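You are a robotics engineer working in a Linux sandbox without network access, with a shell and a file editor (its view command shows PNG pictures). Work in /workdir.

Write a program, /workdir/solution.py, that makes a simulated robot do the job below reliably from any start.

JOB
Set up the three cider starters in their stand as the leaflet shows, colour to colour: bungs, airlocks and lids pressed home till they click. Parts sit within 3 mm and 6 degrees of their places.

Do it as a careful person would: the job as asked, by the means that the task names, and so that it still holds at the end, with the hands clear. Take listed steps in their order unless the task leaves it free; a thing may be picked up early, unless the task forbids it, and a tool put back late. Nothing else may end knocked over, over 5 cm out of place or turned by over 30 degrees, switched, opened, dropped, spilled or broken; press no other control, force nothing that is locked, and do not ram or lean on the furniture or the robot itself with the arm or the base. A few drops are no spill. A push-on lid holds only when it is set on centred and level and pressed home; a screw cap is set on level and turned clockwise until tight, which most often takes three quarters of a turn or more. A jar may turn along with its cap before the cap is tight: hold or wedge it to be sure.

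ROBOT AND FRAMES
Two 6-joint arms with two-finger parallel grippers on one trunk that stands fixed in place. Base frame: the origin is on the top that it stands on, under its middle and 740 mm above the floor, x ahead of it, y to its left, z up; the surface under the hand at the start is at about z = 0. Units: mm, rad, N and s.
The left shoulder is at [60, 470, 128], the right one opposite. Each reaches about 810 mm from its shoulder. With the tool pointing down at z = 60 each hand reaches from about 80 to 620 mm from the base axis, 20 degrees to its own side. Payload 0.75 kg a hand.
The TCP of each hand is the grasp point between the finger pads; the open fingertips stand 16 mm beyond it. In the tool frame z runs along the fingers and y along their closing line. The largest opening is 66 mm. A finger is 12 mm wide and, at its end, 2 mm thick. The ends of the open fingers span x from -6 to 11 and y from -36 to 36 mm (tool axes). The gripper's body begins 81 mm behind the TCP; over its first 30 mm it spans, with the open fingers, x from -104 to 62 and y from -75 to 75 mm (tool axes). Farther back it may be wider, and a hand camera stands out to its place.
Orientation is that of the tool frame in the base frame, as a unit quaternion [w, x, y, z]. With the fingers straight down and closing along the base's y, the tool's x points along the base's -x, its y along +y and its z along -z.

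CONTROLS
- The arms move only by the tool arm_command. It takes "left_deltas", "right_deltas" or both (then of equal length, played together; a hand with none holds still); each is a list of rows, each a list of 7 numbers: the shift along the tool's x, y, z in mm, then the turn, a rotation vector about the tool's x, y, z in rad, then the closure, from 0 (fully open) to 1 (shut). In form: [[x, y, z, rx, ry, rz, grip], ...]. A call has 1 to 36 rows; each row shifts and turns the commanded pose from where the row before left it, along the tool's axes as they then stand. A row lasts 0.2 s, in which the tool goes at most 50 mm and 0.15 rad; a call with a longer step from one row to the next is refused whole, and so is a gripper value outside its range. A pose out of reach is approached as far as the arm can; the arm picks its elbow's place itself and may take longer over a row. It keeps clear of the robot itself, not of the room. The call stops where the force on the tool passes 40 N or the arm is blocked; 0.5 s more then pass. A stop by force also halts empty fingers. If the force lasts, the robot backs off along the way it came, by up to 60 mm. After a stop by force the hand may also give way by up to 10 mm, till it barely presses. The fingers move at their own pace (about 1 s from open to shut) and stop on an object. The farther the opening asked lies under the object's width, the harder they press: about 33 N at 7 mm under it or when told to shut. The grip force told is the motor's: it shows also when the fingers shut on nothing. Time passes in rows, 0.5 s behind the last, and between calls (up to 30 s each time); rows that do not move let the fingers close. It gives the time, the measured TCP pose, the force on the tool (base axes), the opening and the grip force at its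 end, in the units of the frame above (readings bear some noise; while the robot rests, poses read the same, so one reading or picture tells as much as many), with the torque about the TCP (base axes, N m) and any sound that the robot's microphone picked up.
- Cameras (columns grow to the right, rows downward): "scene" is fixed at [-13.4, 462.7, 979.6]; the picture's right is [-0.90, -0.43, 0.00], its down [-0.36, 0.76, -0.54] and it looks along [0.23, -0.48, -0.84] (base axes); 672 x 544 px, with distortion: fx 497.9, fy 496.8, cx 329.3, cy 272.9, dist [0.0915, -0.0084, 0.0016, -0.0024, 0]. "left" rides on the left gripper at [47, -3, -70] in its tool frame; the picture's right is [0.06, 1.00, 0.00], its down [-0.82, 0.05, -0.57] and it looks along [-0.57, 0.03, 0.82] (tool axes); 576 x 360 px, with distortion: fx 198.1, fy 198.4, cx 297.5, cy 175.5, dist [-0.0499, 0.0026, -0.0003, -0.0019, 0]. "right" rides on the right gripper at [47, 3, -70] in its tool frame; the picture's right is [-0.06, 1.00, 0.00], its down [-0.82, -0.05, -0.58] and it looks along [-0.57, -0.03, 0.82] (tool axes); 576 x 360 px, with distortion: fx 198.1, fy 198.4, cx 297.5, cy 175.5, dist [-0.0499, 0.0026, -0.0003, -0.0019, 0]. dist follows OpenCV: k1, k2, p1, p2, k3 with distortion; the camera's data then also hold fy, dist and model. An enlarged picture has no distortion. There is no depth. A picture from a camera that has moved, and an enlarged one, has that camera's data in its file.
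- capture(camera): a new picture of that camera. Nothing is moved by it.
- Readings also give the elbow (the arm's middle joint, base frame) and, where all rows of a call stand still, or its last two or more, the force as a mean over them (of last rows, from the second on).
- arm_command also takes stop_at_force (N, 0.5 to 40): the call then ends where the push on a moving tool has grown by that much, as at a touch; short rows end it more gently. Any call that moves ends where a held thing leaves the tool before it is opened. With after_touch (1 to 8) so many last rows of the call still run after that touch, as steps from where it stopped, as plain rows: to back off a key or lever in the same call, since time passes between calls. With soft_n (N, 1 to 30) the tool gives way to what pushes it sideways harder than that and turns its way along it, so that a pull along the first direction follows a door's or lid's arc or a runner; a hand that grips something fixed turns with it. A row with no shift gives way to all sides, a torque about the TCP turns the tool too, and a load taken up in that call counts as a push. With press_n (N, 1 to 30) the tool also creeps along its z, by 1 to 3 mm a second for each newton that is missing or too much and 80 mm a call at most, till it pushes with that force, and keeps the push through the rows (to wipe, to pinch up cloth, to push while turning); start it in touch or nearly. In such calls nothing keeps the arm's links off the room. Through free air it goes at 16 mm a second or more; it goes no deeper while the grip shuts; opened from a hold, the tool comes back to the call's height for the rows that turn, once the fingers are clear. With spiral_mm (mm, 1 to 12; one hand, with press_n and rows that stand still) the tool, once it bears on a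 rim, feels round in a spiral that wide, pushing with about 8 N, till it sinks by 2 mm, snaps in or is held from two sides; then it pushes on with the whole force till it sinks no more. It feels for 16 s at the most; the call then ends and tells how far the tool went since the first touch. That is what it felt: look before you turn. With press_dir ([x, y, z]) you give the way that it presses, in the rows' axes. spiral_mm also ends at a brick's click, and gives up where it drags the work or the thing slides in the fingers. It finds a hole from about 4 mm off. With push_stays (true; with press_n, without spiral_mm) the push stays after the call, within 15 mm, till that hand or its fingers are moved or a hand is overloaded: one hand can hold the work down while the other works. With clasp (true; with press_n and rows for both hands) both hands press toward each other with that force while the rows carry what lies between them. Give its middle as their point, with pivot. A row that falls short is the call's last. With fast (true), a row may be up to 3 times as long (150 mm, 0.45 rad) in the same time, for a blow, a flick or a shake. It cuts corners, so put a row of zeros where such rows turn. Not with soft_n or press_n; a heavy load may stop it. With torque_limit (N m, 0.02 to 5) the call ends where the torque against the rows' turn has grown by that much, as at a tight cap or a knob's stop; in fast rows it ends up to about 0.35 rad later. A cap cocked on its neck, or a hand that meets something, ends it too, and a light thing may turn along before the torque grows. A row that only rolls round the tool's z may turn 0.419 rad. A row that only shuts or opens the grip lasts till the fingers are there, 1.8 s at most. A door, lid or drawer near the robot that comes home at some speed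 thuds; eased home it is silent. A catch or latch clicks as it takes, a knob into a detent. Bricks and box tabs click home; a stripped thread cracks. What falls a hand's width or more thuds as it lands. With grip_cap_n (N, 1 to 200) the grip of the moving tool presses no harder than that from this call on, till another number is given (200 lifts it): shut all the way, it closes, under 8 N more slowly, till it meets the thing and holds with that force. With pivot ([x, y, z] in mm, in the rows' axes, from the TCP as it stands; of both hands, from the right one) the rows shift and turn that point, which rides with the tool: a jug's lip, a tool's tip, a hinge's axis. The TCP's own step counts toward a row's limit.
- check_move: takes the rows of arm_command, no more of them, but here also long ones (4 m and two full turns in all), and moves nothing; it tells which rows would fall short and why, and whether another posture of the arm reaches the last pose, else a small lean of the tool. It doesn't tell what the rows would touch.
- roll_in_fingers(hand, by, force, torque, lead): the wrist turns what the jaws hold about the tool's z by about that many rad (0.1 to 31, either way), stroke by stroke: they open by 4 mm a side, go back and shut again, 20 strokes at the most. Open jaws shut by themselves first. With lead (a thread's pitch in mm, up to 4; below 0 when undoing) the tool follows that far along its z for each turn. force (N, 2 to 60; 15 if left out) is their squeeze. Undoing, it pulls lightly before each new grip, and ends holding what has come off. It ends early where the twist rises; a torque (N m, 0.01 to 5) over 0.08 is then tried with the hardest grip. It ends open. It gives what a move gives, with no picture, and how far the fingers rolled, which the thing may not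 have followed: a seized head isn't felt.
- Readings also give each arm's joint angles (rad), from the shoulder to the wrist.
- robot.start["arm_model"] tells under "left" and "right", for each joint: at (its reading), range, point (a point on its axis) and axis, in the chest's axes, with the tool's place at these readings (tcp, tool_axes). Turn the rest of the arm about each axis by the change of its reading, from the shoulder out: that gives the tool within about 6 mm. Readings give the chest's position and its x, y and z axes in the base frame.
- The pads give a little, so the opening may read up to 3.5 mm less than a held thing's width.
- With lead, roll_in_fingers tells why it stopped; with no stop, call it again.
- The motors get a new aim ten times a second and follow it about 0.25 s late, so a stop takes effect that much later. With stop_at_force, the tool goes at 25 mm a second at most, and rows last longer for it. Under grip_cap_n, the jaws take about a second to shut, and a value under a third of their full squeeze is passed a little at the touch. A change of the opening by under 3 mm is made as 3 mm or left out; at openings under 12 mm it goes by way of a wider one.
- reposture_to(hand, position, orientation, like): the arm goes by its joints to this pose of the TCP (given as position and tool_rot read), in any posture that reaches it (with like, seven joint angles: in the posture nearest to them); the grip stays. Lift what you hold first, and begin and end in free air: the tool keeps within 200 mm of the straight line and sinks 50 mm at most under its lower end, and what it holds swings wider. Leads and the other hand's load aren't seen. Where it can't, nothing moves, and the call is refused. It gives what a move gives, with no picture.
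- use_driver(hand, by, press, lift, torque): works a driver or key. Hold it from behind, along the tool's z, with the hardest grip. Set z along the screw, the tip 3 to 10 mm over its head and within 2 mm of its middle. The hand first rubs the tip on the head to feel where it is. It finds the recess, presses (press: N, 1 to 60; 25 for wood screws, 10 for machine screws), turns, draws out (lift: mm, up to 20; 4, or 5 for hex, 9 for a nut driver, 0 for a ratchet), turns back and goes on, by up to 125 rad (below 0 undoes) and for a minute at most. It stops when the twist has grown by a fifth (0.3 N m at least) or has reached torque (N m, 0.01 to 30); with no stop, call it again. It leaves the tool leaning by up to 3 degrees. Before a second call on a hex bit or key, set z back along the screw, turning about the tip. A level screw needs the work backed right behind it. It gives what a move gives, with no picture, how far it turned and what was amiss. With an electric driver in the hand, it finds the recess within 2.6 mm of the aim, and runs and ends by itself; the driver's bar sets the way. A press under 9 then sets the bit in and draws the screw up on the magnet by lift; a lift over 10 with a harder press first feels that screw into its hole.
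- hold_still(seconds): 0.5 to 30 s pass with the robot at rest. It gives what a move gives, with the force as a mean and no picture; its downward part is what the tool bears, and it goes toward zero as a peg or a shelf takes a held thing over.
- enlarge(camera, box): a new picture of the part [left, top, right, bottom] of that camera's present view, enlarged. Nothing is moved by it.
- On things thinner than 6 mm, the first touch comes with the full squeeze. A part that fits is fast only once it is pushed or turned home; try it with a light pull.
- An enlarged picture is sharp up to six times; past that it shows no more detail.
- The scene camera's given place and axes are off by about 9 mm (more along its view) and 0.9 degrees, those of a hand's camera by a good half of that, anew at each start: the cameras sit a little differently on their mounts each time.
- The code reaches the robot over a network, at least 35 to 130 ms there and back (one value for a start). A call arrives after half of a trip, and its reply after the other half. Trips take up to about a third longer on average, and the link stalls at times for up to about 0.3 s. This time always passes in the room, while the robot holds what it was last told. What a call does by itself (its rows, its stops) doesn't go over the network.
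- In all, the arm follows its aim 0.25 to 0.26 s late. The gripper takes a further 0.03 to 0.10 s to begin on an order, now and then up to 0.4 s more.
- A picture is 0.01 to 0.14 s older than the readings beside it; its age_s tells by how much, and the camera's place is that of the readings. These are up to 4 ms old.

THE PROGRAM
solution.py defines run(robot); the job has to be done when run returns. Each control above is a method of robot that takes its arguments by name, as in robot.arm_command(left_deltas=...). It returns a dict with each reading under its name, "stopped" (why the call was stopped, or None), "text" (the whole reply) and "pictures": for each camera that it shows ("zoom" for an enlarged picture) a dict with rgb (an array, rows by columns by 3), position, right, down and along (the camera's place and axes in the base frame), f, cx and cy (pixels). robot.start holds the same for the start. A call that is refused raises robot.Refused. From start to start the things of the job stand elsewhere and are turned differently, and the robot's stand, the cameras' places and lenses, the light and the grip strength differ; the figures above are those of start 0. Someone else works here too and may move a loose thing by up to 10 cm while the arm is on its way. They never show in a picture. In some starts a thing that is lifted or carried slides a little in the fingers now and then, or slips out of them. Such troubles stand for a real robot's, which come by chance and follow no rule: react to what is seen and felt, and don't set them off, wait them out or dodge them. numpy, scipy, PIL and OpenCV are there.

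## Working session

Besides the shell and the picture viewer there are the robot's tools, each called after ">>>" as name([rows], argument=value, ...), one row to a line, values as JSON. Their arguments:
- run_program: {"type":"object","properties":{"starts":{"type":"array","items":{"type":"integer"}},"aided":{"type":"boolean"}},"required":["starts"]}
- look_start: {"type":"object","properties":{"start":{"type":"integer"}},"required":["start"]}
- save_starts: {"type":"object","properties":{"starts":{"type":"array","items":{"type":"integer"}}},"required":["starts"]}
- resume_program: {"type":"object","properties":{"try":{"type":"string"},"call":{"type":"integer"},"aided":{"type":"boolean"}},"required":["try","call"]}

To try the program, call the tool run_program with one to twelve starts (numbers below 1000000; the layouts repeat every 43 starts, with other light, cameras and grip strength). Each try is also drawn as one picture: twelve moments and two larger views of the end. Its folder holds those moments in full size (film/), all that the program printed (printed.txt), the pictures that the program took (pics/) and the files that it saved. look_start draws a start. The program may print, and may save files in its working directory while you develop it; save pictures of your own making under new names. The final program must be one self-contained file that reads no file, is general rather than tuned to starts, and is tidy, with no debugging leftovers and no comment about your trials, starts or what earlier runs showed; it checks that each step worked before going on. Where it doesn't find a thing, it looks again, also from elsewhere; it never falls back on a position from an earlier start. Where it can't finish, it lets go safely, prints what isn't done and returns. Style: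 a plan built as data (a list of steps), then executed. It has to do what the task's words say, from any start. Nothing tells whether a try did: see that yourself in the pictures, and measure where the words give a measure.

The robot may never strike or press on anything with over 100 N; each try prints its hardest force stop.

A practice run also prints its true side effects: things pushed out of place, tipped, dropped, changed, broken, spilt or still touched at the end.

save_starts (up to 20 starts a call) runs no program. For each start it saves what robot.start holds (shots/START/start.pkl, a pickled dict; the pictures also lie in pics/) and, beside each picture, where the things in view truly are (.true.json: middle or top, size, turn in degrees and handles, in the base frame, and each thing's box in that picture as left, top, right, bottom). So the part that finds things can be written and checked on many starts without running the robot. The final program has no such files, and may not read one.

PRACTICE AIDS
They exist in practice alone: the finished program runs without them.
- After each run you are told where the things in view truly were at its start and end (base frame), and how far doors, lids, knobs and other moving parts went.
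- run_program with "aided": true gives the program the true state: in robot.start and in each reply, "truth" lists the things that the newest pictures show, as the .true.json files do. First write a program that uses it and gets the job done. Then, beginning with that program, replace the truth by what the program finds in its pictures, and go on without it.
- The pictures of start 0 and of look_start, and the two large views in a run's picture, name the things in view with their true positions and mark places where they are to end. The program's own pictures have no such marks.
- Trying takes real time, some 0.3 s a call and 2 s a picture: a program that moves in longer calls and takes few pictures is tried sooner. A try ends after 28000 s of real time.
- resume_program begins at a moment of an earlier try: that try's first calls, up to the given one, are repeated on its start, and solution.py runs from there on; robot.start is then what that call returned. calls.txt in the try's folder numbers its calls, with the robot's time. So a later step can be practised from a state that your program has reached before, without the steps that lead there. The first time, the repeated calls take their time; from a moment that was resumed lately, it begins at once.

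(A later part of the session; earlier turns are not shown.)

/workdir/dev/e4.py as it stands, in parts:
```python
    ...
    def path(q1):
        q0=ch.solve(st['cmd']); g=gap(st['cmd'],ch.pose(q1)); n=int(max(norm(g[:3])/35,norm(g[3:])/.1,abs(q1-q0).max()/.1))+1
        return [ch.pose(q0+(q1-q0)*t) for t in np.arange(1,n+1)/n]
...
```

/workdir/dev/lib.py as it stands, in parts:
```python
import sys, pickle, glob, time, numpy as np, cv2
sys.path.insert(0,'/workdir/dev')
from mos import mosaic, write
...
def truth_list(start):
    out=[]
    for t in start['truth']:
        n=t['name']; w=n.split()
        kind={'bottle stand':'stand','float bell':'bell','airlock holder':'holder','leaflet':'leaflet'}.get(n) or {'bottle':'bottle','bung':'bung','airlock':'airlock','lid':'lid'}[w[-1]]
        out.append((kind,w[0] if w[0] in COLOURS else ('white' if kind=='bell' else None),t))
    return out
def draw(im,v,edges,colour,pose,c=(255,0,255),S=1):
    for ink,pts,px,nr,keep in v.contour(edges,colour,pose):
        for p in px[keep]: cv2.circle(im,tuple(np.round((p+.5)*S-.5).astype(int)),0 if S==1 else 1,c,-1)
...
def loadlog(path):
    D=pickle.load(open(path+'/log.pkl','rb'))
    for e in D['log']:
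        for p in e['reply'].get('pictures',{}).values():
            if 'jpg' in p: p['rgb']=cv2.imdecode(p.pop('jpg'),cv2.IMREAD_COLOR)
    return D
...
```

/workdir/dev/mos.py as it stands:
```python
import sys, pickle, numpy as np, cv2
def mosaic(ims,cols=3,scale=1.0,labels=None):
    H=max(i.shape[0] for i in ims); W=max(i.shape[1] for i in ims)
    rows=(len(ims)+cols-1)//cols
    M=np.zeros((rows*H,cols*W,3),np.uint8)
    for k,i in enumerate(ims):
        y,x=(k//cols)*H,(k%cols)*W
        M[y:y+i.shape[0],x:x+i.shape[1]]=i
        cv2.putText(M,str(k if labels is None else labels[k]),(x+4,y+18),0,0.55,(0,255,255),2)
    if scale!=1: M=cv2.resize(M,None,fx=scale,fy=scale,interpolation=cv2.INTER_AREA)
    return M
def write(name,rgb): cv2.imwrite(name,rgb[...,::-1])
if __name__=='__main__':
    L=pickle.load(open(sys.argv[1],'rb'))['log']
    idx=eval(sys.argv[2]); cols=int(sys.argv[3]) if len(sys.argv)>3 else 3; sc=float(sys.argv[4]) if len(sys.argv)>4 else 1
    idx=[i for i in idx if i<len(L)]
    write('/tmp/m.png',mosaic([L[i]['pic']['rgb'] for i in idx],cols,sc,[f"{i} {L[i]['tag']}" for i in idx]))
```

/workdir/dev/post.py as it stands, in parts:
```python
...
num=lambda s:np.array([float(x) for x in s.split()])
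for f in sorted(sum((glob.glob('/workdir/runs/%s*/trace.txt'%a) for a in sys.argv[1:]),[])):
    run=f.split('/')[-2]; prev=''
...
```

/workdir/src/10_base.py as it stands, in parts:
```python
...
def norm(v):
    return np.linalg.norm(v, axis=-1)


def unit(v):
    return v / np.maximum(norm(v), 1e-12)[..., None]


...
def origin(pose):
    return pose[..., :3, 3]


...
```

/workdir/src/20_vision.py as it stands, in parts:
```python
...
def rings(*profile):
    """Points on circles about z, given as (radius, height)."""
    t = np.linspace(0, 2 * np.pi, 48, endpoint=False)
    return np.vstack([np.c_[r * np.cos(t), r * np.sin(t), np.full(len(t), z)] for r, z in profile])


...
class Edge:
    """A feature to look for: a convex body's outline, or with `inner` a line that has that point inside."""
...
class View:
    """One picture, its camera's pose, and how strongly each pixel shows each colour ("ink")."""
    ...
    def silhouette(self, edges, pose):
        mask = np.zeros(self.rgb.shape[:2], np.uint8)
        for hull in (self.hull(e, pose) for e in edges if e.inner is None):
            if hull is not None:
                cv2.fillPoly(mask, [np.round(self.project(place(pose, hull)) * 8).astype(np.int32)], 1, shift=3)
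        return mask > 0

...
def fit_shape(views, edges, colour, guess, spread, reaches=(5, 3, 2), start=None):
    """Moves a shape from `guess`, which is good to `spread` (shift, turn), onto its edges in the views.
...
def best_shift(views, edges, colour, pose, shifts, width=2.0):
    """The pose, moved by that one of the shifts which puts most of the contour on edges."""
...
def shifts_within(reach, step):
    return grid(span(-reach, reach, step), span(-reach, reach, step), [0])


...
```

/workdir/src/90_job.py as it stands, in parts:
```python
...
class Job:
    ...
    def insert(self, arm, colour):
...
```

View /tmp/m.png

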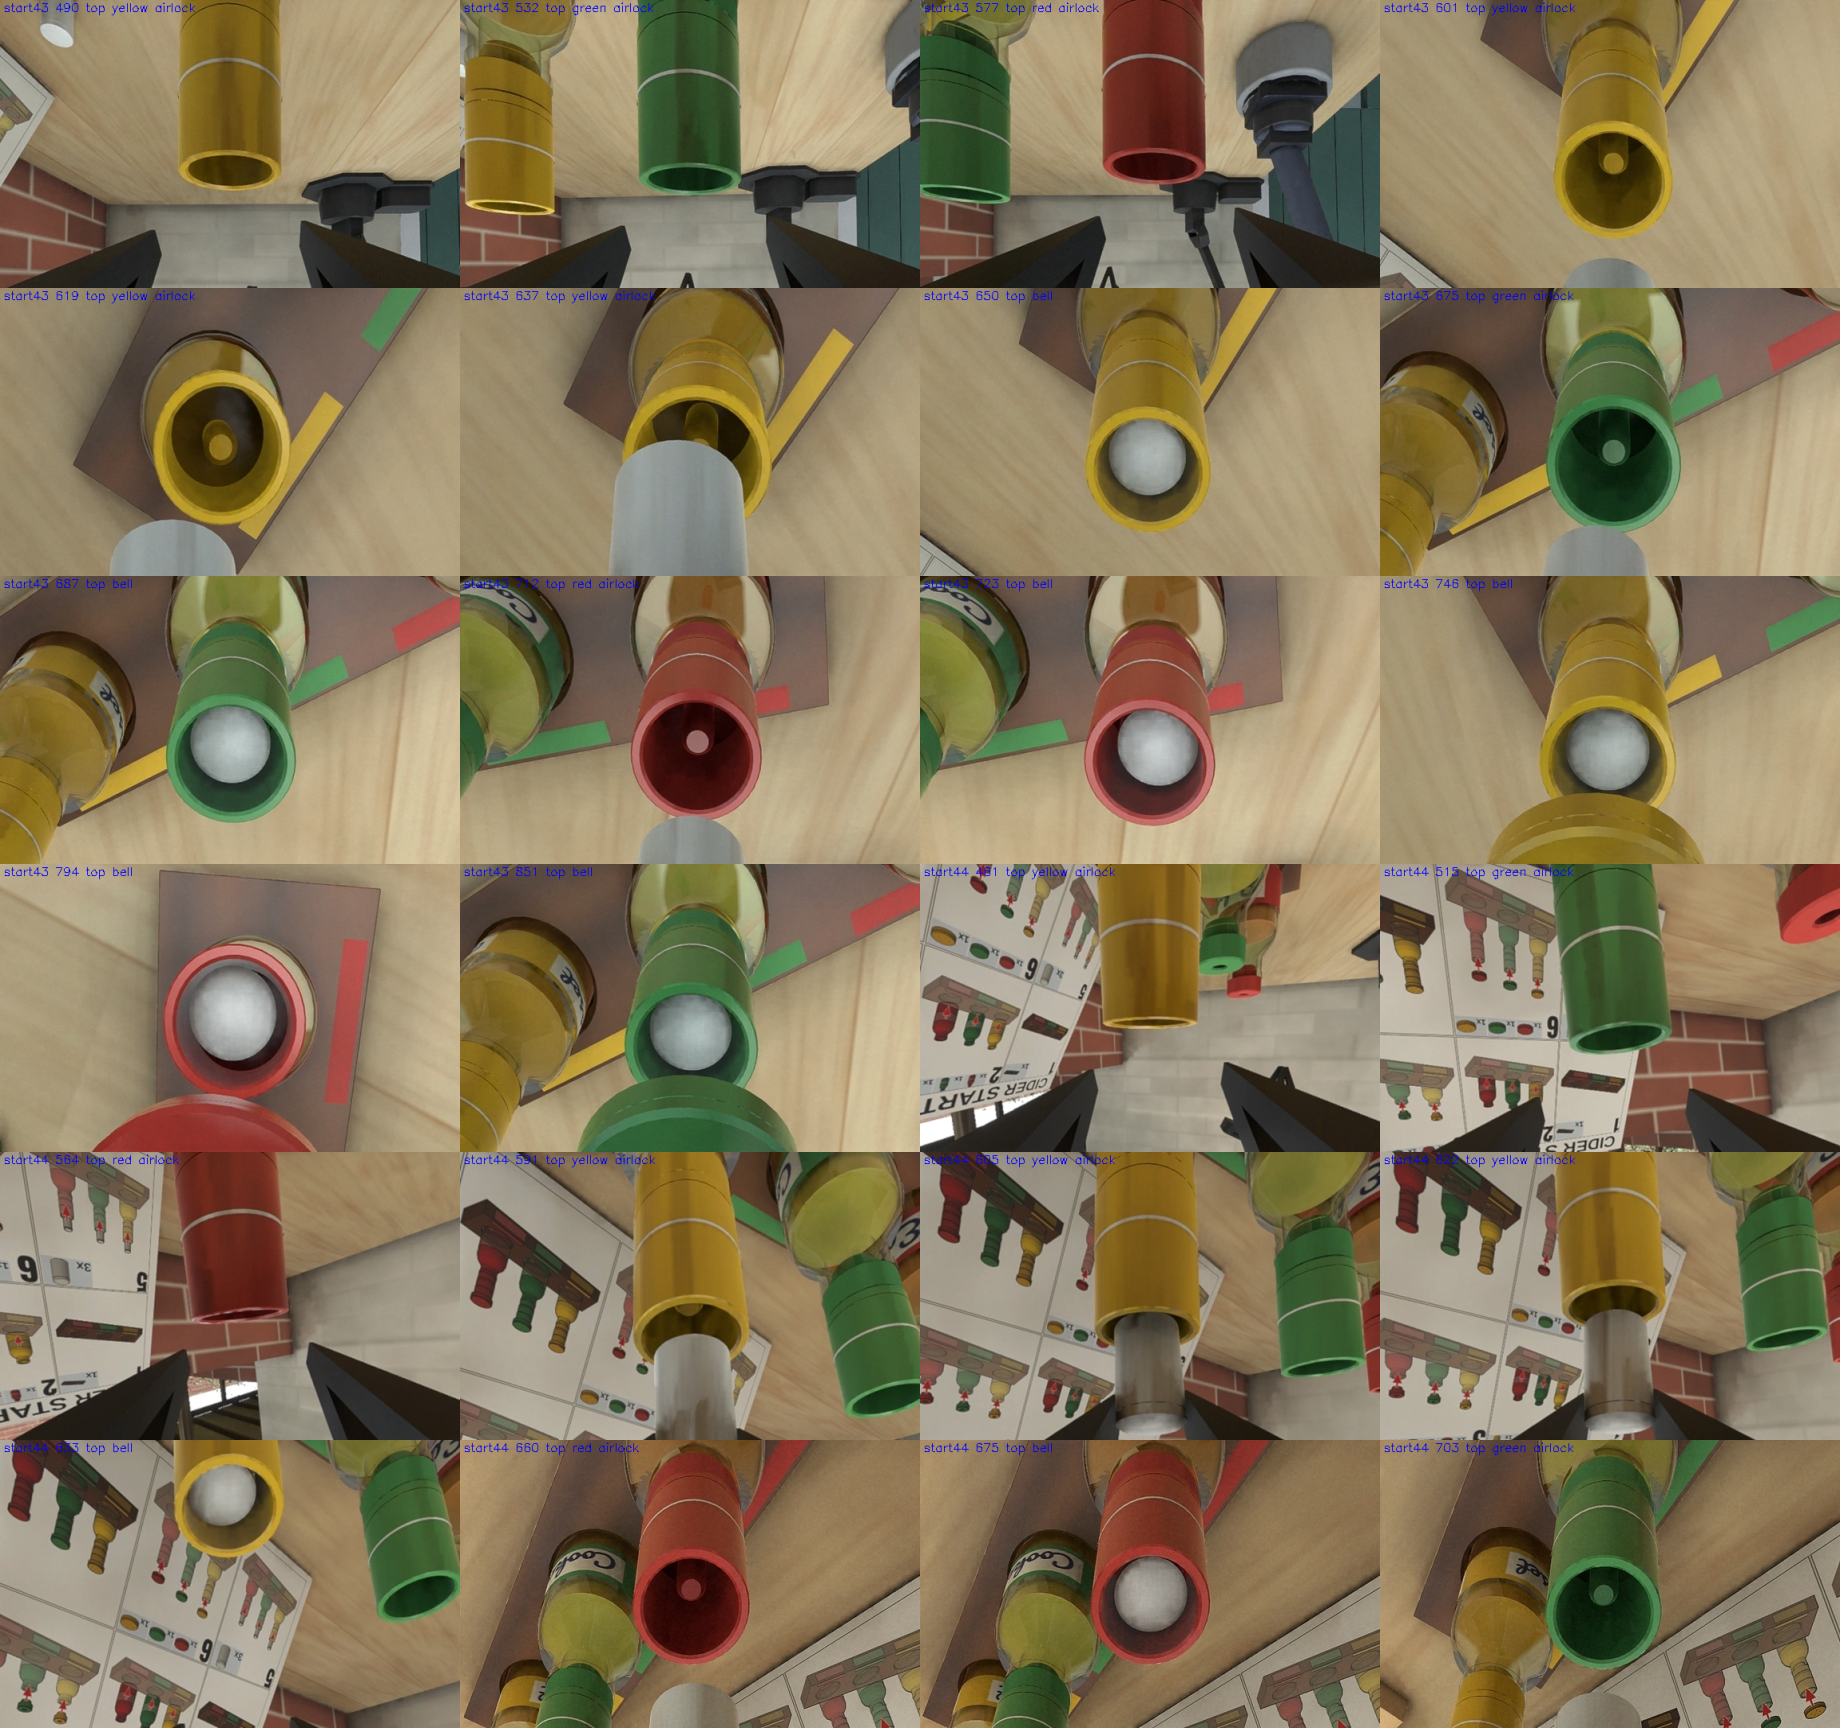

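```bash
cd /workdir && sed -n 260,507p src/20_vision.py
```

```text
                parts.append(np.c_[points, pixels + normals * offset[:, None], normals][clear])
                in_sight += keep.sum()
        return (*np.split(np.vstack(parts), [3, 5], axis=1), in_sight, total)

    def silhouette(self, edges, pose):
        mask = np.zeros(self.rgb.shape[:2], np.uint8)
        for hull in (self.hull(e, pose) for e in edges if e.inner is None):
            if hull is not None:
                cv2.fillPoly(mask, [np.round(self.project(place(pose, hull)) * 8).astype(np.int32)], 1, shift=3)
        return mask > 0

    def block(self, edges, pose):
        """Marks what a shape hides as out of sight."""
        self.ink["blocked"] |= 255 * cv2.dilate(np.uint8(self.silhouette(edges, pose)), np.ones((9, 9)))


@dataclass
class Fit:
    """A fitted pose; `support` is the share of the contour in sight that lies on edges in the picture."""
    pose: np.ndarray
    support: float = 0.0
    in_sight: float = 0.0
    merit: float = 0.0         # contour points on edges, less those that are not
    information: np.ndarray = None
    pull: np.ndarray = None


def fit_shape(views, edges, colour, guess, spread, reaches=(5, 3, 2), start=None):
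    """Moves a shape from `guess`, which is good to `spread` (shift, turn), onto its edges in the views.

    In pictures that are not enlarged, blur may swell the shape by a fraction of a pixel."""
    prior = np.diag(1 / np.r_[spread, 1e-3 if any(view.enlarged for view in views) else 0.3] ** 2)
    pose, swell = guess if start is None else start, 0.0
    for reach in reaches:
        traces = [view.trace(edges, colour, pose, reach) for view in views]
        if sum(len(t[0]) for t in traces) < 8:
            return Fit(guess, in_sight=sum(t[3] for t in traces) / max(sum(t[4] for t in traces), 1))
        for _ in range(2):
            steps = np.r_[np.zeros((1, 6)), np.diag([0.01] * 3 + [1e-4] * 3)]
            poses = nudge(pose, steps[:, :3], steps[:, 3:])
            misses = np.hstack([((view.project(place(poses, points)) - pixels) * normals).sum(-1)
                                for view, (points, pixels, normals, _, _) in zip(views, traces)])
            slope = np.c_[(misses[1:] - misses[0]).T / steps[1:].sum(1), np.ones(misses.shape[1])]
            miss = misses[0] + swell
            weight = 1 / (1 + (miss / (0.3 * reach)) ** 2) / 0.5 ** 2
            information, pull = slope.T @ (slope * weight[:, None]), slope.T @ (weight * miss)
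            change = -np.linalg.solve(information + prior, pull + prior @ np.r_[gap(guess, pose), swell])
            pose, swell = nudge(pose, change[:3], change[3:6]), swell + change[6]
    pull = pull + information @ change
    pull[6] += prior[6, 6] * swell
    coupling = information[:6, 6] / (information[6, 6] + prior[6, 6])
    tolerance = np.clip(0.4 * norm(slope[:, :3]), 1.2, 3)
    in_sight, matched = sum(t[3] for t in traces), (abs(miss + slope @ change) < tolerance).sum()
    return Fit(pose, matched / in_sight, in_sight / sum(t[4] for t in traces), 2 * matched - in_sight,
               information[:6, :6] - np.outer(coupling, information[6, :6]), pull[:6] - coupling * pull[6])


def best_shift(views, edges, colour, pose, shifts, width=2.0):
    """The pose, moved by that one of the shifts which puts most of the contour on edges."""
    score = np.zeros(len(shifts))
    for view in views:
        for ink, points, _, normals, keep in view.contour(edges, colour, pose):
            keep[1::2] = False
            if keep.any():
                pixels = view.project(place(pose, points[keep]) + shifts[:, None])
                score += (view.step(ink, pixels, normals[keep], width) * view.inside(pixels)).sum(1)
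    return nudge(pose, shifts[np.argmax(score)])


def shifts_within(reach, step):
    return grid(span(-reach, reach, step), span(-reach, reach, step), [0])


def rest_poses(rests, yaws=12):
    """The poses over the origin in which a part rests in these ways."""
    return [frame(z * Z, rot(yaw * Z) @ rot(np.radians(degrees) * Y)) for degrees, z in rests
            for yaw in np.arange(yaws if 0 < degrees < 180 else 1) * 2 * np.pi / yaws]


def patches(view, ink):
    """The patches of an ink that could lie on the table nearby, as (mask, middle, place, area in mm2)."""
    mask = cv2.morphologyEx(np.uint8(ink > 110), cv2.MORPH_CLOSE, np.ones((3, 3)))
    count, labels, stats, middles = cv2.connectedComponentsWithStats(mask)
    for k in range(1, count):
        spot = view.ground(middles[k], 15)
        if spot is not None and stats[k, 4] >= 50 and norm(local := view.local(spot)) < 620:
            yield np.uint8(labels == k), middles[k], spot, stats[k, 4] * local[2] ** 3 / norm(local) / view.focal.prod()


def blobs(view, colour):
    """The patches of one colour that could be a small part that lies free: (mask, middle)."""
    for mask, middle, _, area in patches(view, view.ink[colour]):
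        if 220 < area < 2900:
            outline = cv2.findContours(mask, cv2.RETR_EXTERNAL, cv2.CHAIN_APPROX_SIMPLE)[0]
            blob = cv2.drawContours(np.zeros_like(mask), outline, -1, 1, -1)
            around = cv2.dilate(blob, np.ones((13, 13))) > cv2.dilate(blob, np.ones((7, 7)))
            if np.mean(np.maximum(view.ink["table"], view.ink["wood"])[around]) > 130:
                yield blob > 0, middle


def overlap(view, blob, kind, pose):
    shape = view.silhouette(OUTLINES[kind], pose)
    return (shape & blob).sum() / max((shape | blob).sum(), 1)


def recognise(view, colour, blob, middle, doubt):
    """The kind of part that matches a blob best, as (overlap, kind, fit); the camera's pose is good to `doubt`."""
    best = (0, None, None)
    for kind in ("bell",) if colour == "white" else ("bung", "airlock", "lid"):
        guesses = [nudge(pose, view.ground(middle, pose[2, 3]) * [1, 1, 0]) for pose in rest_poses(RESTS[kind][:1])]
        scores = [overlap(view, blob, kind, pose) for pose in guesses]
        for k in np.argsort(scores)[::-1][:3]:
            if scores[k] > max(0.5, max(scores) - 0.1):
                spread = [10, 10, doubt[0], doubt[1], doubt[1], 0.3]
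                fit = fit_shape([view], OUTLINES[kind], colour, guesses[k], spread, (4, 3, 2))
                score = overlap(view, blob, kind, fit.pose) * fit.support
                if score > best[0]:
                    best = (score, kind, fit)
    return best


def small_parts(view, doubt=(1.5, 0.01)):
    """The small parts that lie free in a view, as (score, kind, colour, fit)."""
    for colour in COLOURS + ("white",):
        for blob, middle in blobs(view, colour):
            score, kind, fit = recognise(view, colour, blob, middle, doubt)
            if kind and fit.in_sight > 0.6:
                yield score, kind, colour, fit


def likely_rests(view, kind, colour, pixel, leaning):
    """The likeliest poses of a part near a pixel: resting on the table in any way, or leaning on something."""
    fits, large = [], kind == "bottle"
    poses, spread = rest_poses(RESTS[kind], 24 if large else 12), [5, 5, 0.5, 0.01, 0.01, 0.2]
    if leaning:
        poses = [nudge(pose, -underside(kind, pose) * Z) for pose in rest_poses(grid([30, 60, 120, 150], [0]))]
        spread = [5, 5, 1, 0.15, 0.15, 0.15]
    for pose in poses:
        edges, guess = close_up(kind, pose), nudge(pose, view.ground(pixel, pose[2, 3]) * [1, 1, 0])
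        guess = best_shift([view], edges, colour, guess, shifts_within(32 if large else 8, 2))
        fits.append(fit_shape([view], edges, colour, guess, spread, (4, 3, 2)))
    return [fit.pose for fit in sorted(fits, key=lambda fit: -fit.merit)[:5]]


def banded(view, pose, colour):
    """Whether a bottle at this pose shows a band of this colour; None if it is seen too much from its top to tell."""
    if abs(unit(origin(view.pose) - origin(pose)) @ axis(pose)) > 0.85:
        return None
    band = place(pose, rings((28, -19), (28, -10), (28, -1)))
    middles = place(pose, rings((0, -19), (0, -10), (0, -1)))
    pixels = view.project(band[(unit(band - middles) * unit(origin(view.pose) - band)).sum(1) > 0.2])
    own, white = (view.sample(view.ink[ink], pixels).sum() / max(len(pixels), 1) for ink in (colour, "white"))
    return own > 0.15 and own + white > 0.5


def bell_showing(view, foot):
    """How white the place of a starter's bell looks; None if the view does not reach down there."""
    points = place(foot, rings((2, 182), (5, 182)))
    pixels = view.project(points)
    seen = view.sees(pixels) & (unit(origin(view.pose) - points)[:, 2] > 0.7)
    return view.sample(view.ink["white"], pixels)[seen].mean() if seen.mean() > 0.3 else None


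def facing(views, pose):
    """The views that have a place in sight."""
    spot = origin(pose)
    return [view for view in views
            if view.local(spot)[2] > 0 and norm(view.local(spot)) < 620 and view.sees(view.project(spot[None]))[0]]


def top_view(views, inks, z):
    """The inks at height z over the cells of TABLE, as the views that see a cell best show them."""
    points = grid(*TABLE, [z])
    total, weights = np.zeros((len(points), len(inks))), np.full(len(points), 1e-3)
    for view in views:
        local = view.local(points)
        near = np.flatnonzero((local[:, 2] > 0.45 * norm(local)) & (norm(local) < 750))
        pixels = view.project(points[near])
        weight = view.sees(pixels) * (300 / norm(local[near])) ** 4
        total[near] += np.stack([view.sample(view.ink[name], pixels) * weight for name in inks], -1)
        weights[near] += weight
    return dict(zip(inks, np.float32(total / weights[:, None]).T.reshape(-1, len(TABLE[0]), len(TABLE[1]))))


def match(views, z, probes, yaws, needed):
    """The pose at which a flat pattern fits best; None if it fits nowhere."""
    maps = top_view(views, list(dict.fromkeys(ink for ink, _, _ in probes)), z)
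    cell, best = TABLE[0][1] - TABLE[0][0], (needed, None)
    for yaw in np.radians(yaws):
        score = 0
        for ink, weight, points in probes:
            cells = np.round(points @ rot(yaw * Z)[:2, :2].T / cell).astype(int)
            half = abs(cells).max()
            kernel = np.zeros((2 * half + 1,) * 2, np.float32)
            np.add.at(kernel, tuple((cells + half).T), weight / len(points))
            score = score + cv2.filter2D(maps[ink], -1, kernel, borderType=cv2.BORDER_CONSTANT)
        i, j = np.unravel_index(np.argmax(score), score.shape)
        if score[i, j] > best[0]:
            best = (score[i, j], frame([TABLE[0][i], TABLE[1][j], 0], rot(yaw * Z)))
    return best[1]


def bottle_votes(views, cells):
    """For upright bottles standing on the cells: how well the views agree, and the band's red and green."""
    votes, weights = np.zeros((len(cells), 3)), np.full(len(cells), 0.7)
    for view in views:
        towards = origin(view.pose) - cells - 50 * Z
        local = -towards @ view.pose[:3, :3]
        near = np.flatnonzero((local[:, 2] > 0.45 * norm(local)) & (norm(local) < 650) & (unit(towards)[:, 2] < 0.92))
        facing = np.arctan2(towards[near, 1], towards[near, 0])[:, None]

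        def probe(ink, radius, angles, heights):
            a, z = grid(angles, heights).T
            ring = np.stack([radius * np.cos(facing + a), radius * np.sin(facing + a), z + 0 * facing], -1)
            return view.sample(view.ink[ink], view.project(cells[near, None] + ring))

        seen = view.sees(view.project(cells[near] + 76 * Z)) & view.sees(view.project(cells[near] + 20 * Z))
        weights[near] += seen
        juicy = seen & (probe("juice", 18, [0, 2, 4], [76]).max(1) > 0.2)
        near, facing = near[juicy], facing[juicy]
        if len(near):
            red, green, yellow, white = (probe(ink, 28, span(-1.2, 1.2, 0.3), [42, 51, 60])
                                         for ink in ("red", "green", "yellow", "white"))
            band = np.minimum(red + green + yellow + white, 1).mean(1)
            band *= 0.3 + 0.7 * ramp((red + green + white).mean(1), 0.02, 0.15)
            top = probe("yellow", 20, span(0, 6, 0.8), [76]).mean(1)
            foot = probe("juice", 25, [-0.9, 0, 0.9], [12, 26]).mean(1)
            foot -= probe("juice", 36, [-1.5, 0, 1.5], [-2]).mean(1) / 2
            score = band * top * (0.4 + 0.6 * foot) * (1 - probe("juice", 35, [-1.5, 1.5], [25, 50, 75]).mean(1)) ** 2
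            votes[near] += score[:, None] * np.c_[np.ones(len(near)), red.mean(1), green.mean(1)]
    return votes[:, 0] / weights, votes[:, 1:] / (votes[:, :1] + 1e-6)


def bottles(views):
    """The bottles that stand in the views, as (score, colour, pose), the surest first."""
    cells = grid(*TABLE, [0])
    votes, bands = bottle_votes(views, cells)
    found = []
    while votes.max() > 0.04 and len(found) < 10:
        k = np.argmax(votes)
        pose = frame(cells[k] + 61 * Z)
        seen = facing(views, pose)
        pose = best_shift(seen, OUTLINES["bottle"], None, pose, shifts_within(12, 2), 1.5)
        fit = fit_shape(seen, OUTLINES["bottle"], None, pose, [5, 5, 0.1, 1e-3, 1e-3, 1e-3], (3, 2, 2))
        colour = COLOURS[np.argmax([0.025, bands[k, 1], bands[k, 0]])]
        found.append((2 * min(votes[k], 0.2) + fit.support, colour, fit.pose))
        votes[norm(cells - cells[k]) < 45] = 0
    return sorted((f for f in found if f[0] > 0.7), key=lambda f: -f[0])
```

```bash
cd /workdir && cat src/80_plan.py
```

```text
# ---------------------------------------------------------------- planning

@dataclass
class Grip:
    """How the fingers meet a part."""
    hands: np.ndarray      # the hand's poses in the part's frame, one for each of SPINS
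    lean: float            # degrees between the fingers and the part's axis
    cost: float            # of working at a starter with this lean
    width: float           # of the part between the fingers
    opening: float         # of the fingers as they come and go
    squeeze: float         # with none, the fingertips rest on the part's top
    margin: float = 2.5    # the least room between the hand and other things


def grips(leans, width, opening, squeeze, height, depth, lowest=-np.inf, roll=0):
    """A grip for each lean.  The fingers meet the part at `height` along its axis, `depth` beyond the TCP;
    their tips stay above the height `lowest`."""
    found = []
    for lean, cost in leans.items():
        turn = hand_pose(SPINS, np.radians(lean)) @ rot(roll * Z)
        touch = (2.5 + (0 if squeeze else 5) * np.sign(lean)) * X + depth * Z
        poses = frame(height * Z - turn @ touch, turn)
        tips = place(poses, np.array([[-2.3, 0, 16], [7.7, 0, 16]]))[..., 2].min()
        found.append(Grip(nudge(poses, max(lowest - tips, 0) * Z), lean, cost, width, opening, squeeze))
    return found


SPINS = np.radians(span(0, 345, 15))
UPRIGHT = {12: 0, 0: 0.2, 25: 0.6, -12: 0.8, -25: 2, 38: np.inf}
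STEEP = {12: 0, 0: 0.2, 25: 0.3, -12: 0.8, 38: 1, -25: 1.5, 50: 3, 60: 5}
SIDEWAYS = {55: 0, 65: 0.3, 78: 0.8, 90: 1.5, 30: 0, 12: 0} | dict.fromkeys((105, 120, -60, -75, -90, -105, -120), 20)
TURNING = dict.fromkeys((45, -45, 90, -90, 135, -135, 180), np.inf)
GRIPS = {
    "bottle": grips(UPRIGHT, 34, 52, 200, height=57, depth=3, lowest=41),
    "bung": grips(STEEP, 33, 49, 10, height=7, depth=9, lowest=1),
    "airlock": grips(SIDEWAYS, 33.6, 50, 200, height=2, depth=5, lowest=-12),
    "bell": grips(STEEP, 22, 38, 10, height=13, depth=11, lowest=7),
    "lid": grips(STEEP, 41, 57, 10, height=1, depth=11, lowest=-3.3),
}
# For a part that has fallen over and has to be turned on the table first.
TURNS = {
    "bottle": grips(TURNING | {55: np.inf}, 56, 66, 200, height=0, depth=7),
    "bung": grips(TURNING, 33, 49, 10, height=6, depth=9),
    "airlock": grips(TURNING, 33.6, 50, 200, height=10, depth=5),
    "bell": grips(TURNING, 22, 38, 10, height=0, depth=9),
    "lid": grips(TURNING, 41, 57, 10, height=0, depth=11),
}
# By or near its ends, for a part that lies close beside something else.
ENDS = {
    "bottle": [grip for z in (-45, -25, 12) for grip in grips(TURNING | {65: np.inf}, 56, 66, 200, height=z, depth=9)],
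    "airlock": grips({90: np.inf, -90: np.inf}, 46, 60, 12, height=10, depth=24, roll=np.pi / 2),
    "bell": grips({90: np.inf, -90: np.inf}, 34, 46, 10, height=0, depth=8, roll=np.pi / 2),
}
PRESSES = {
    "bung": grips(STEEP, 0, 18, 0, height=13, depth=16, lowest=13),
    "airlock": grips(STEEP, 33.6, 50, 200, height=22, depth=5, lowest=-12),
    "lid": grips(STEEP, 0, 20, 0, height=5.5, depth=16, lowest=5.5),
}
HOVER = 55
RELAY_COST = 2.5


@dataclass
class Way:
    """A way to hold a part at a pose: the hand's pose in the part's frame, and the joint readings above it."""
    cost: float
    arm: Arm
    grip: Grip
    pose: np.ndarray
    hand: np.ndarray
    above: np.ndarray

    def plus(self, cost):
        return replace(self, cost=self.cost + cost)


def arm_ways(world, arm, thing, pose, options):
    """For each of these grips, the best way to hold a thing at a pose; its cost is infinite if there is none."""
    opening = max(grip.opening for grip in options)
    poses = pose @ np.array([grip.hands for grip in options])
    lowest = place(poses, finger_balls(opening)[:, :3])[..., 2].min(-1)
    poses = np.repeat(nudge(poses, np.clip(2 - lowest, 0, 5)[..., None] * Z)[:, :, None], 2, 2)
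    slant = abs(poses[..., 2, 1])
    q, above = both = np.stack([arm.joints(nudge(poses, z * Z), np.array([False, True])) for z in (0, HOVER)])
    room, wrist = arm.chain.room(both).min(0), np.nan_to_num(abs(both[..., 4]).min(0))
    good = (room > 0.07) & (wrist > 0.25) & (np.nan_to_num(abs(q - above)).max(-1) < 0.7)
    good &= (slant < 0.45) & (origin(poses)[..., 2] > 150 * poses[..., 2, 2])
    cost = np.full(room.shape, np.inf)
    if good.any():
        clear = world.clearance(arm, np.linspace(q[good], above[good], 3), opening, [thing]).min(0)
        cost[good] = (np.where(clear > options[0].margin, (np.maximum(8 - clear, 0) / 3) ** 2 - clear / 100, np.inf)
                      + (np.maximum(0.35 - room[good], 0) / 0.2) ** 2 + (np.maximum(0.7 - wrist[good], 0) / 0.4) ** 2
                      + (np.maximum(0.95 - above[good][:, 2], 0) / 0.3) ** 2
                      + abs(q[good]) @ [0, 0, 0, 0.3, 0, 0.1] + 0.3 * (q[good][:, 4] < 0)
                      + 4 * ramp(-world.body_room(arm, q[good], opening), -14, 0)
                      + 6 * slant[good] + 0.5 * arm.give(q[good]) + world.misgivings(arm, above[good]))
    best = [(k, *np.unravel_index(np.argmin(row), row.shape)) for k, row in enumerate(cost)]
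    return [Way(cost[at], arm, options[at[0]], pose, inverse(pose) @ poses[at], above[at]) for at in best]


def ways(world, thing, pose, options, arms=None):
    return [way for arm in arms or world.arms for way in arm_ways(world, arm, thing, pose, options)]


def starter_ways(world, thing, pose, options, arms=None):
    return [way.plus(way.grip.cost) for way in ways(world, thing, pose, options, arms)]


def costs(options):
    return np.array([way.cost for way in options])


def cheapest(options, trouble):
    way = min(options, key=lambda way: way.cost, default=None)
    if way is None or way.cost == np.inf:
        raise Trouble(trouble)
    return way


def grips_for(thing):
    return GRIPS[thing.kind] + (TURNS[thing.kind] if thing.fell else [])


def spare_grips(thing):
    """Sets of grips for a part that lies too close to something else: narrower, by its ends, or just brushing past."""
    narrow = [replace(grip, opening=grip.width + 8) for grip in grips_for(thing)]
    for options in filter(None, (narrow, ENDS.get(thing.kind))):
        yield options
        yield [replace(grip, opening=grip.width + 5, hands=grip.hands @ frame(-3 * Z), margin=-1.5) for grip in options]


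def free_poses(world, thing):
    """Poses on the free table that suit one arm or both: in a part's usual rest, and in others after a fall."""
    spots = grid(span(-20, 600, 20), span(-600, 600, 20), [10])
    size = 65 if thing.kind == "bottle" and thing.fell else 35
    room = world.room_for(spots[:, None] + np.multiply.outer([0, 100], Z), np.array([size, 50]), [thing])
    left, right = (((norm((spots - arm.chain.shoulder)[:, :2]) - 370) / 100) ** 2 for arm in world.arms)
    cramped = np.where(room < 12, np.inf, -np.minimum(room, 30) / 15)
    rests = rest_poses(RESTS[thing.kind][:3 if thing.fell else 1], 6)
    for reach in [left + right] * 6 + [2 * left, 2 * right] * 4:
        k = np.argmin(reach + cramped)
        if cramped[k] < np.inf:
            yield from (nudge(pose, spots[k] * [1, 1, 0]) for pose in rests)
        cramped[norm(spots - spots[k]) < 70] = np.inf


def relays(world, thing, last):
    """Where a part could be put down on its way.  `last` is the cost of each arm and grip at the way's end.

    Gives the poses, the cost of each arm and grip at each pose, and the cost of going on from each."""
    with world.imagine(thing.kind, COLOURS):
        poses = list(free_poses(world, thing))
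        table = np.reshape([costs(ways(world, thing, pose, grips_for(thing))) for pose in poses], (-1, len(last)))
    ends = last
    for _ in range(3):
        onward = RELAY_COST + (table + ends).min(1)
        ends = np.minimum(last, (table + onward[:, None]).min(0, initial=np.inf))
    return poses, table, onward


def plan_pick(world, thing, goal, direct):
    """The best way to pick a part up, so as to take it to its goal directly or by way of the table."""
    picks = ways(world, thing, thing.pose, grips_for(thing))
    if costs(picks).min() == np.inf:
        picks = [way for options in spare_grips(thing) for way in ways(world, thing, thing.pose, options)]
        return cheapest(picks, "no way to get at the %s" % thing)
    last = costs(starter_ways(world, thing, goal, grips_for(thing)))
    rest = last if direct else last + np.inf
    if (costs(picks) + rest).min() > costs(picks).min() + last.min() + RELAY_COST + 1:
        _, table, onward = relays(world, thing, last)
        rest = np.minimum(rest, (table + onward[:, None]).min(0, initial=np.inf))
    return cheapest([way.plus(cost) for way, cost in zip(picks, rest)], "no way to move the %s" % thing)


def plan_put(world, arm, goal, direct):
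    """The best way to put the held part down: at its goal, or on the table on its way there (no goal: anywhere)."""
    thing = arm.held
    held = [replace(arm.grip, hands=frame(rotation=rot(SPINS[:, None] * Z)) @ inverse(arm.in_hand))]
    options = starter_ways(world, thing, goal, held, [arm]) if direct else []
    last = np.zeros(2 * len(grips_for(thing)))
    if goal is not None:
        last = costs(starter_ways(world, thing, goal, grips_for(thing)))
    if costs(options).min(initial=np.inf) > last.min() + RELAY_COST + 1:
        poses, _, onward = relays(world, thing, last)
        with world.imagine(thing.kind, COLOURS):
            for k in np.argsort(onward):
                if onward[k] < costs(options).min(initial=np.inf):
                    options += [way.plus(onward[k]) for way in arm_ways(world, arm, thing, poses[k], held)]
    return cheapest(options, "no way to put the %s down" % thing)


def plan_press(world, thing):
    """The best way to press a part in its starter, or just to look at it there."""
    options = PRESSES.get(thing.kind, GRIPS[thing.kind])
    pose = thing.pose if thing.kind in PRESSES else world.goal(thing.kind, thing.starter)
    return cheapest(starter_ways(world, thing, pose, options), "no way to get at the %s" % thing)


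def plan_order(world, kind):
    """The order of the starters in which no part stands in the way of a later one."""

    @cache
    def cost(colour, before):
        with world.imagine(kind, before):
            return costs(starter_ways(world, None, world.goal(kind, colour), GRIPS[kind])).min(initial=100)

    return min(permutations(COLOURS), key=lambda order: sum(cost(c, frozenset(order[:k])) for k, c in enumerate(order)))


def hemmed_in(world, thing):
    """Whether a part will be hard to get at once the starters have grown."""
    now = costs(ways(world, thing, thing.pose, grips_for(thing))).min(initial=100)
    with world.imagine(thing.kind, COLOURS):
        return costs(ways(world, thing, thing.pose, grips_for(thing))).min() > now + RELAY_COST


def lookout(world, arm, view, points, enough, stride):
    """The way to a place nearby from which the points are seen past the hand's load, unless this view shows enough."""
    shifts = np.r_[[0 * X], grid(stride * span(-3, 3, 1), stride * span(-3, 3, 1), [20])]
    seen = view.sees(view.project(points - shifts[:, None])).mean(1)
    if seen[0] < enough:
        for shift in shifts[np.argsort(0.06 * norm(shifts) / stride - seen)[:20]]:
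            q = arm.joints(nudge(arm.pose, shift), arm.q[4] < 0)
            if arm.chain.room(q) > 0.07 and world.travel_room(arm, q[None])[0] > 18:
                return route(world, arm, q)
    return []


def route(world, arm, goal):
    """Joint waypoints to a goal that keep clear of everything, and keep a bottle upright."""
    ends = np.array([arm.q, goal])
    lifted = [arm.joints(nudge(arm.true_pose(q), z * Z), q[4] < 0) for q in ends for z in (30, 70, 120, 180)]
    mixed = np.linspace(*ends, 100) + world.random.normal(size=(100, 6)) * [0.25, 0.3, 0.3, 0.1, 0.3, 0.3]
    spots = np.linspace(*origin(arm.true_pose(ends)), 240)
    spots += world.random.uniform([-120, -120, 0], [80, 120, 150], (240, 3))
    yaws = rot(world.random.uniform(-np.pi, np.pi, (240, 1)) * Z)
    level = arm.joints(frame(spots, yaws @ arm.pose[:3, :3]), arm.q[4] < 0)
    nodes = np.vstack([ends, lifted, world.station(arm, *world.PARK), mixed, level])
    nodes = nodes[(arm.chain.room(nodes) > 0.05) | (np.arange(len(nodes)) < 2)]
    room = world.travel_room(arm, nodes)
    nodes, room = (v[(room > 15) | (np.arange(len(room)) < 2)] for v in (nodes, room))
    lengths = norm((nodes[:, None] - nodes) * [2, 2, 2, 0.7, 1, 0.4]) + 0.3
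    checked = set()
    for _ in range(600 if room[1] > 0 else 0):
        _, previous = dijkstra(lengths, indices=0, return_predecessors=True)
        if previous[1] < 0:
            break
        way = [1]
        while way[0]:
            way.insert(0, previous[way[0]])
        for a, b in zip(way, way[1:]):
            if (a, b) not in checked:
                path = np.linspace(nodes[a], nodes[b], int(lengths[a, b] * 14) + 3)
                run = np.r_[0, np.cumsum(norm(np.diff(origin(arm.chain.pose(path)), axis=0)))]
                needed = np.minimum(np.minimum(room[a] + 0.1 * run, room[b] + 0.1 * (run[-1] - run)), 22) - 2
                if (world.travel_room(arm, path) < needed).any():
                    lengths[a, b] = lengths[b, a] = np.inf
                    break
                checked.add((a, b))
        else:
            return nodes[way[1:]]
    raise Trouble("no clear way for the %s arm" % arm.name)
```

```bash
cd /workdir && cat > dev/belloff.py <<'EOF'
# measure the bell's offset in its cup from logged close-ups
import sys; sys.path.insert(0,'/workdir/dev')
from lib import *
BT=[Edge(rings((10.9,176),(10.9,181),(9.8,182)),"white")]
def offset(v,foot):
    # hide everything outside of the cup's mouth
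    mouth=v.silhouette([Edge(rings((14.0,190)))],foot)
    old=v.ink['blocked'].copy(); v.ink['blocked']=old|(255*np.uint8(~mouth))
    st=best_shift([v],BT,'white',foot,shifts_within(3.5,0.5),2)
    f=fit_shape([v],BT,'white',foot,[3,3,0.01,1e-4,1e-4,1e-4],(5,3,2),st)
    v.ink['blocked']=old
    return f
rows=[];ims=[]
for run in sorted(glob.glob('/workdir/runs/'+sys.argv[1])):
    try: D=loadlog(run)
    except Exception as e: continue
    L=D['log']
    for i,e in enumerate(L):
        if e['name']!='enlarge' or e['tag']!='top bell' or not e.get('fits'): continue
        f=max(e['fits'],key=lambda f:f['support']); pic=list(e['reply']['pictures'].values())[0]
        v=View(pic,f['light']); v.pose=f['pose']
        v.ink['blocked']=255*np.unpackbits(f['blocked'])[:360*576].reshape(360,576)
        g=offset(v,f['fit']); d=(origin(g.pose)-origin(f['fit']))[:2]
        T=[t for k,c,t in truth_list(e['reply'])] if e['reply'].get('truth') else []
        al=[np.array(t['centre']) for t in T if t['name']==f['colour']+' airlock']
        be=[np.array(t['centre']) for t in T if t['name']=='float bell' and al and norm(np.array(t['centre'])-al[0])<12]
        tr=(be[0]-al[0])[:2] if be else np.full(2,np.nan)
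        steep=unit(origin(v.pose)-origin(f['fit'])-182*Z)[2]
        rows.append((run[-11:],i,f['colour'],d,tr,g.support,g.in_sight,f['support'],steep))
        print('%s %4d %-6s off %s |%.2f| true %s sup %.2f sight %.2f cup %.2f steep %.2f'%(run[-11:],i+1,f['colour'],d.round(2),norm(d),tr,g.support,g.in_sight,f['support'],steep),flush=True)
        im=np.array(pic['rgb']).copy(); draw(im,v,BT,'white',g.pose); draw(im,v,[Edge(*x) for x in f['edges']],f['colour'],f['fit'],(0,255,255))
        cv2.putText(im,'%s %d %.2f'%(run[-7:],i+1,norm(d)),(4,14),0,0.5,(0,0,255),1); ims.append((norm(d),im))
pickle.dump(rows,open('/tmp/belloff_%s.pkl'%sys.argv[1][:3],'wb'))
ims=[i for _,i in sorted(ims,key=lambda x:-x[0])[:9]]
while len(ims)%3: ims.append(ims[0]*0)
cv2.imwrite('/tmp/m%s.png'%sys.argv[1][:3],np.vstack([np.hstack(ims[k:k+3]) for k in range(0,len(ims),3)])[...,::-1])
EOF
export OMP_NUM_THREADS=1 OPENBLAS_NUM_THREADS=1; (timeout 560 python3 dev/belloff.py '025_*' > /tmp/bo25.txt 2>&1 &  timeout 560 python3 dev/belloff.py '026_*' > /tmp/bo26.txt 2>&1; wait); head -50 /tmp/bo25.txt; wc -l /tmp/bo2?.txt
```

```text
Traceback (most recent call last):
  File "/workdir/dev/belloff.py", line 22, in <module>
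    v.ink['blocked']=255*np.unpackbits(f['blocked'])[:360*576].reshape(360,576)
                         ~~~~~~~~~~~~~~~~~~~~~~~~~~~~~~~~~~~~~~~~~~~~~^^^^^^^^^
ValueError: cannot reshape array of size 206208 into shape (360,576)
  5 /tmp/bo25.txt
  5 /tmp/bo26.txt
 10 total
```

```bash
cd /workdir && sed -i "s/\[:360\*576\].reshape(360,576)/[:v.rgb.shape[0]*v.rgb.shape[1]].reshape(v.rgb.shape[:2])/; s/ims.append((norm(d),im))/ims.append((norm(d),cv2.resize(im,(576,360))))/" dev/belloff.py
export OMP_NUM_THREADS=1 OPENBLAS_NUM_THREADS=1; (timeout 560 python3 dev/belloff.py '025_*' > /tmp/bo25.txt 2>&1 &  timeout 560 python3 dev/belloff.py '026_*' > /tmp/bo26.txt 2>&1; wait); head -50 /tmp/bo25.txt; wc -l /tmp/bo2?.txt
```

```text
025_start43  650 yellow off [0.25 0.04] |0.25| true [0. 0.] sup 0.90 sight 0.64 cup 0.83 steep 0.89
025_start43  687 green  off [ 0.18 -1.64] |1.65| true [ 1. -2.] sup 0.90 sight 0.62 cup 0.95 steep 0.91
025_start43  723 red    off [-1.62 -2.16] |2.70| true [-2. -2.] sup 0.94 sight 0.58 cup 0.91 steep 0.91
025_start43  746 yellow off [ 0.22 -0.57] |0.61| true [0. 0.] sup 0.70 sight 0.59 cup 0.81 steep 0.91
025_start43  851 green  off [ 0.09 -1.67] |1.68| true [ 1. -2.] sup 0.86 sight 0.59 cup 0.93 steep 0.90
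025_start44  633 yellow off [2.5  0.11] |2.50| true [2. 0.] sup 0.91 sight 0.55 cup 0.84 steep 0.78
025_start44  675 red    off [ 0.87 -0.22] |0.90| true [1. 0.] sup 0.84 sight 0.66 cup 0.84 steep 0.88
025_start44  716 green  off [-1.39 -0.3 ] |1.43| true [-2.  0.] sup 0.97 sight 0.56 cup 0.81 steep 0.86
025_start44  744 yellow off [0. 0.] |0.00| true [2. 0.] sup 0.00 sight 0.00 cup 0.84 steep 0.57
025_start44  824 green  off [-1.91 -0.08] |1.91| true [-2.  0.] sup 0.91 sight 0.54 cup 0.86 steep 0.86
025_start44  907 red    off [ 2.17 -1.62] |2.71| true [ 1. -1.] sup 0.76 sight 0.70 cup 0.92 steep 0.91
025_start46  636 yellow off [ 3.66 -0.43] |3.69| true [2. 0.] sup 0.68 sight 1.00 cup 0.83 steep 0.97
025_start46  729 green  off [ 0.53 -0.51] |0.74| true [ 1. -1.] sup 0.63 sight 0.88 cup 0.85 steep 0.94
025_start46  764 red    off [2.58 2.82] |3.82| true [2. 2.] sup 0.90 sight 0.62 cup 0.84 steep 0.78
025_start46  845 red    off [2.22 2.21] |3.14| true [2. 2.] sup 0.87 sight 0.53 cup 0.88 steep 0.86
025_start47  569 yellow off [-1.32  0.08] |1.33| true [-1.  0.] sup 0.87 sight 0.63 cup 0.84 steep 0.92
025_start47  603 green  off [ 0.89 -0.63] |1.09| true [0. 0.] sup 0.57 sight 1.00 cup 0.91 steep 0.96
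025_start47  674 red    off [1.17 1.01] |1.55| true [2. 1.] sup 0.95 sight 0.52 cup 0.90 steep 0.80
025_start47  696 yellow off [-0.18 -1.7 ] |1.71| true [-1.  0.] sup 0.79 sight 0.52 cup 0.83 steep 0.92
025_start47  751 green  off [ 0.84 -0.72] |1.10| true [0. 0.] sup 1.00 sight 0.35 cup 0.90 steep 0.96
025_start47  805 red    off [0.98 1.  ] |1.40| true [2. 1.] sup 0.89 sight 0.59 cup 0.89 steep 0.85
025_start48  576 yellow off [ 1.75 -0.13] |1.75| true [0. 0.] sup 0.56 sight 1.00 cup 0.87 steep 0.96
025_start48  760 green  off [-0.83 -0.57] |1.01| true [-1.  0.] sup 0.98 sight 0.47 cup 0.88 steep 0.75
025_start50  598 yellow off [-0.72  2.18] |2.30| true [0. 2.] sup 0.93 sight 0.62 cup 0.85 steep 0.93
025_start50  635 green  off [0.77 0.53] |0.93| true [1. 1.] sup 0.92 sight 0.59 cup 0.81 steep 0.85
025_start50  908 red    off [-1.06  0.87] |1.37| true [-1.  0.] sup 1.00 sight 0.27 cup 0.72 steep 0.78
025_start50  914 red    off [-1.54  0.3 ] |1.57| true [-1.  0.] sup 0.92 sight 0.62 cup 0.80 steep 0.90
025_start50  967 yellow off [-0.84  2.18] |2.33| true [0. 2.] sup 0.94 sight 0.59 cup 0.84 steep 0.92
025_start50 1019 green  off [0.86 0.33] |0.92| true [1. 1.] sup 0.92 sight 0.59 cup 0.71 steep 0.85
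025_start50 1075 red    off [-0.44  1.01] |1.10| true [-1.  0.] sup 0.61 sight 0.50 cup 0.98 steep 0.92
025_start53  712 yellow off [0.31 2.85] |2.87| true [0. 2.] sup 0.97 sight 0.54 cup 0.91 steep 0.89
025_start53  755 green  off [0.83 0.53] |0.98| true [0. 0.] sup 0.96 sight 0.59 cup 0.72 steep 0.83
025_start53  823 red    off [0.85 0.89] |1.23| true [0. 0.] sup 1.00 sight 0.27 cup 0.69 steep 0.75
025_start53  830 red    off [0.05 0.75] |0.75| true [0. 0.] sup 0.83 sight 0.69 cup 0.94 steep 0.93
025_start53  935 green  off [0. 0.] |0.00| true [1. 1.] sup 0.00 sight 0.14 cup 0.90 steep 0.43
025_start53 1010 red    off [0.38 0.44] |0.58| true [0. 0.] sup 0.89 sight 0.64 cup 0.76 steep 0.87
025_start54  626 yellow off [ 0.35 -0.48] |0.59| true [-1. -1.] sup 0.58 sight 1.00 cup 0.85 steep 0.97
025_start54  706 green  off [0.54 0.4 ] |0.67| true [0. 0.] sup 0.75 sight 0.79 cup 0.85 steep 0.94
025_start54  762 red    off [-0.05 -0.02] |0.05| true [ 0. -1.] sup 1.00 sight 0.50 cup 0.84 steep 0.78
025_start54  789 yellow off [-0.77 -0.07] |0.77| true [-1. -1.] sup 0.91 sight 0.60 cup 0.93 steep 0.87
025_start54  839 green  off [ 1.83 -0.83] |2.01| true [0. 0.] sup 0.88 sight 0.60 cup 0.90 steep 0.92
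025_start54  889 red    off [ 1.03 -1.9 ] |2.16| true [ 0. -1.] sup 1.00 sight 0.54 cup 0.90 steep 0.91
025_start56  589 yellow off [ 3.15 -0.78] |3.25| true [3. 0.] sup 0.58 sight 1.00 cup 0.87 steep 0.97
025_start56  636 green  off [ 1.78 -1.16] |2.12| true [ 1. -2.] sup 1.00 sight 0.50 cup 0.76 steep 0.80
025_start56  763 red    off [ 0.3  -0.44] |0.53| true [ 1. -1.] sup 0.75 sight 0.77 cup 0.83 steep 0.93
025_start58  573 green  off [ 3.37 -0.37] |3.39| true [2. 1.] sup 0.54 sight 1.00 cup 0.89 steep 0.91
025_start58  609 red    off [-0.81 -0.53] |0.96| true [-1. -1.] sup 0.95 sight 0.62 cup 0.72 steep 0.90
025_start58  698 yellow off [-0.12  2.88] |2.88| true [0. 2.] sup 0.84 sight 0.64 cup 0.87 steep 0.94
025_start58  751 yellow off [0.25 2.86] |2.87| true [0. 2.] sup 0.86 sight 0.61 cup 0.87 steep 0.92
025_start58  801 green  off [1.55 0.99] |1.84| true [2. 1.] sup 0.79 sight 0.59 cup 0.84 steep 0.84
   57 /tmp/bo25.txt
   65 /tmp/bo26.txt
  122 total
```

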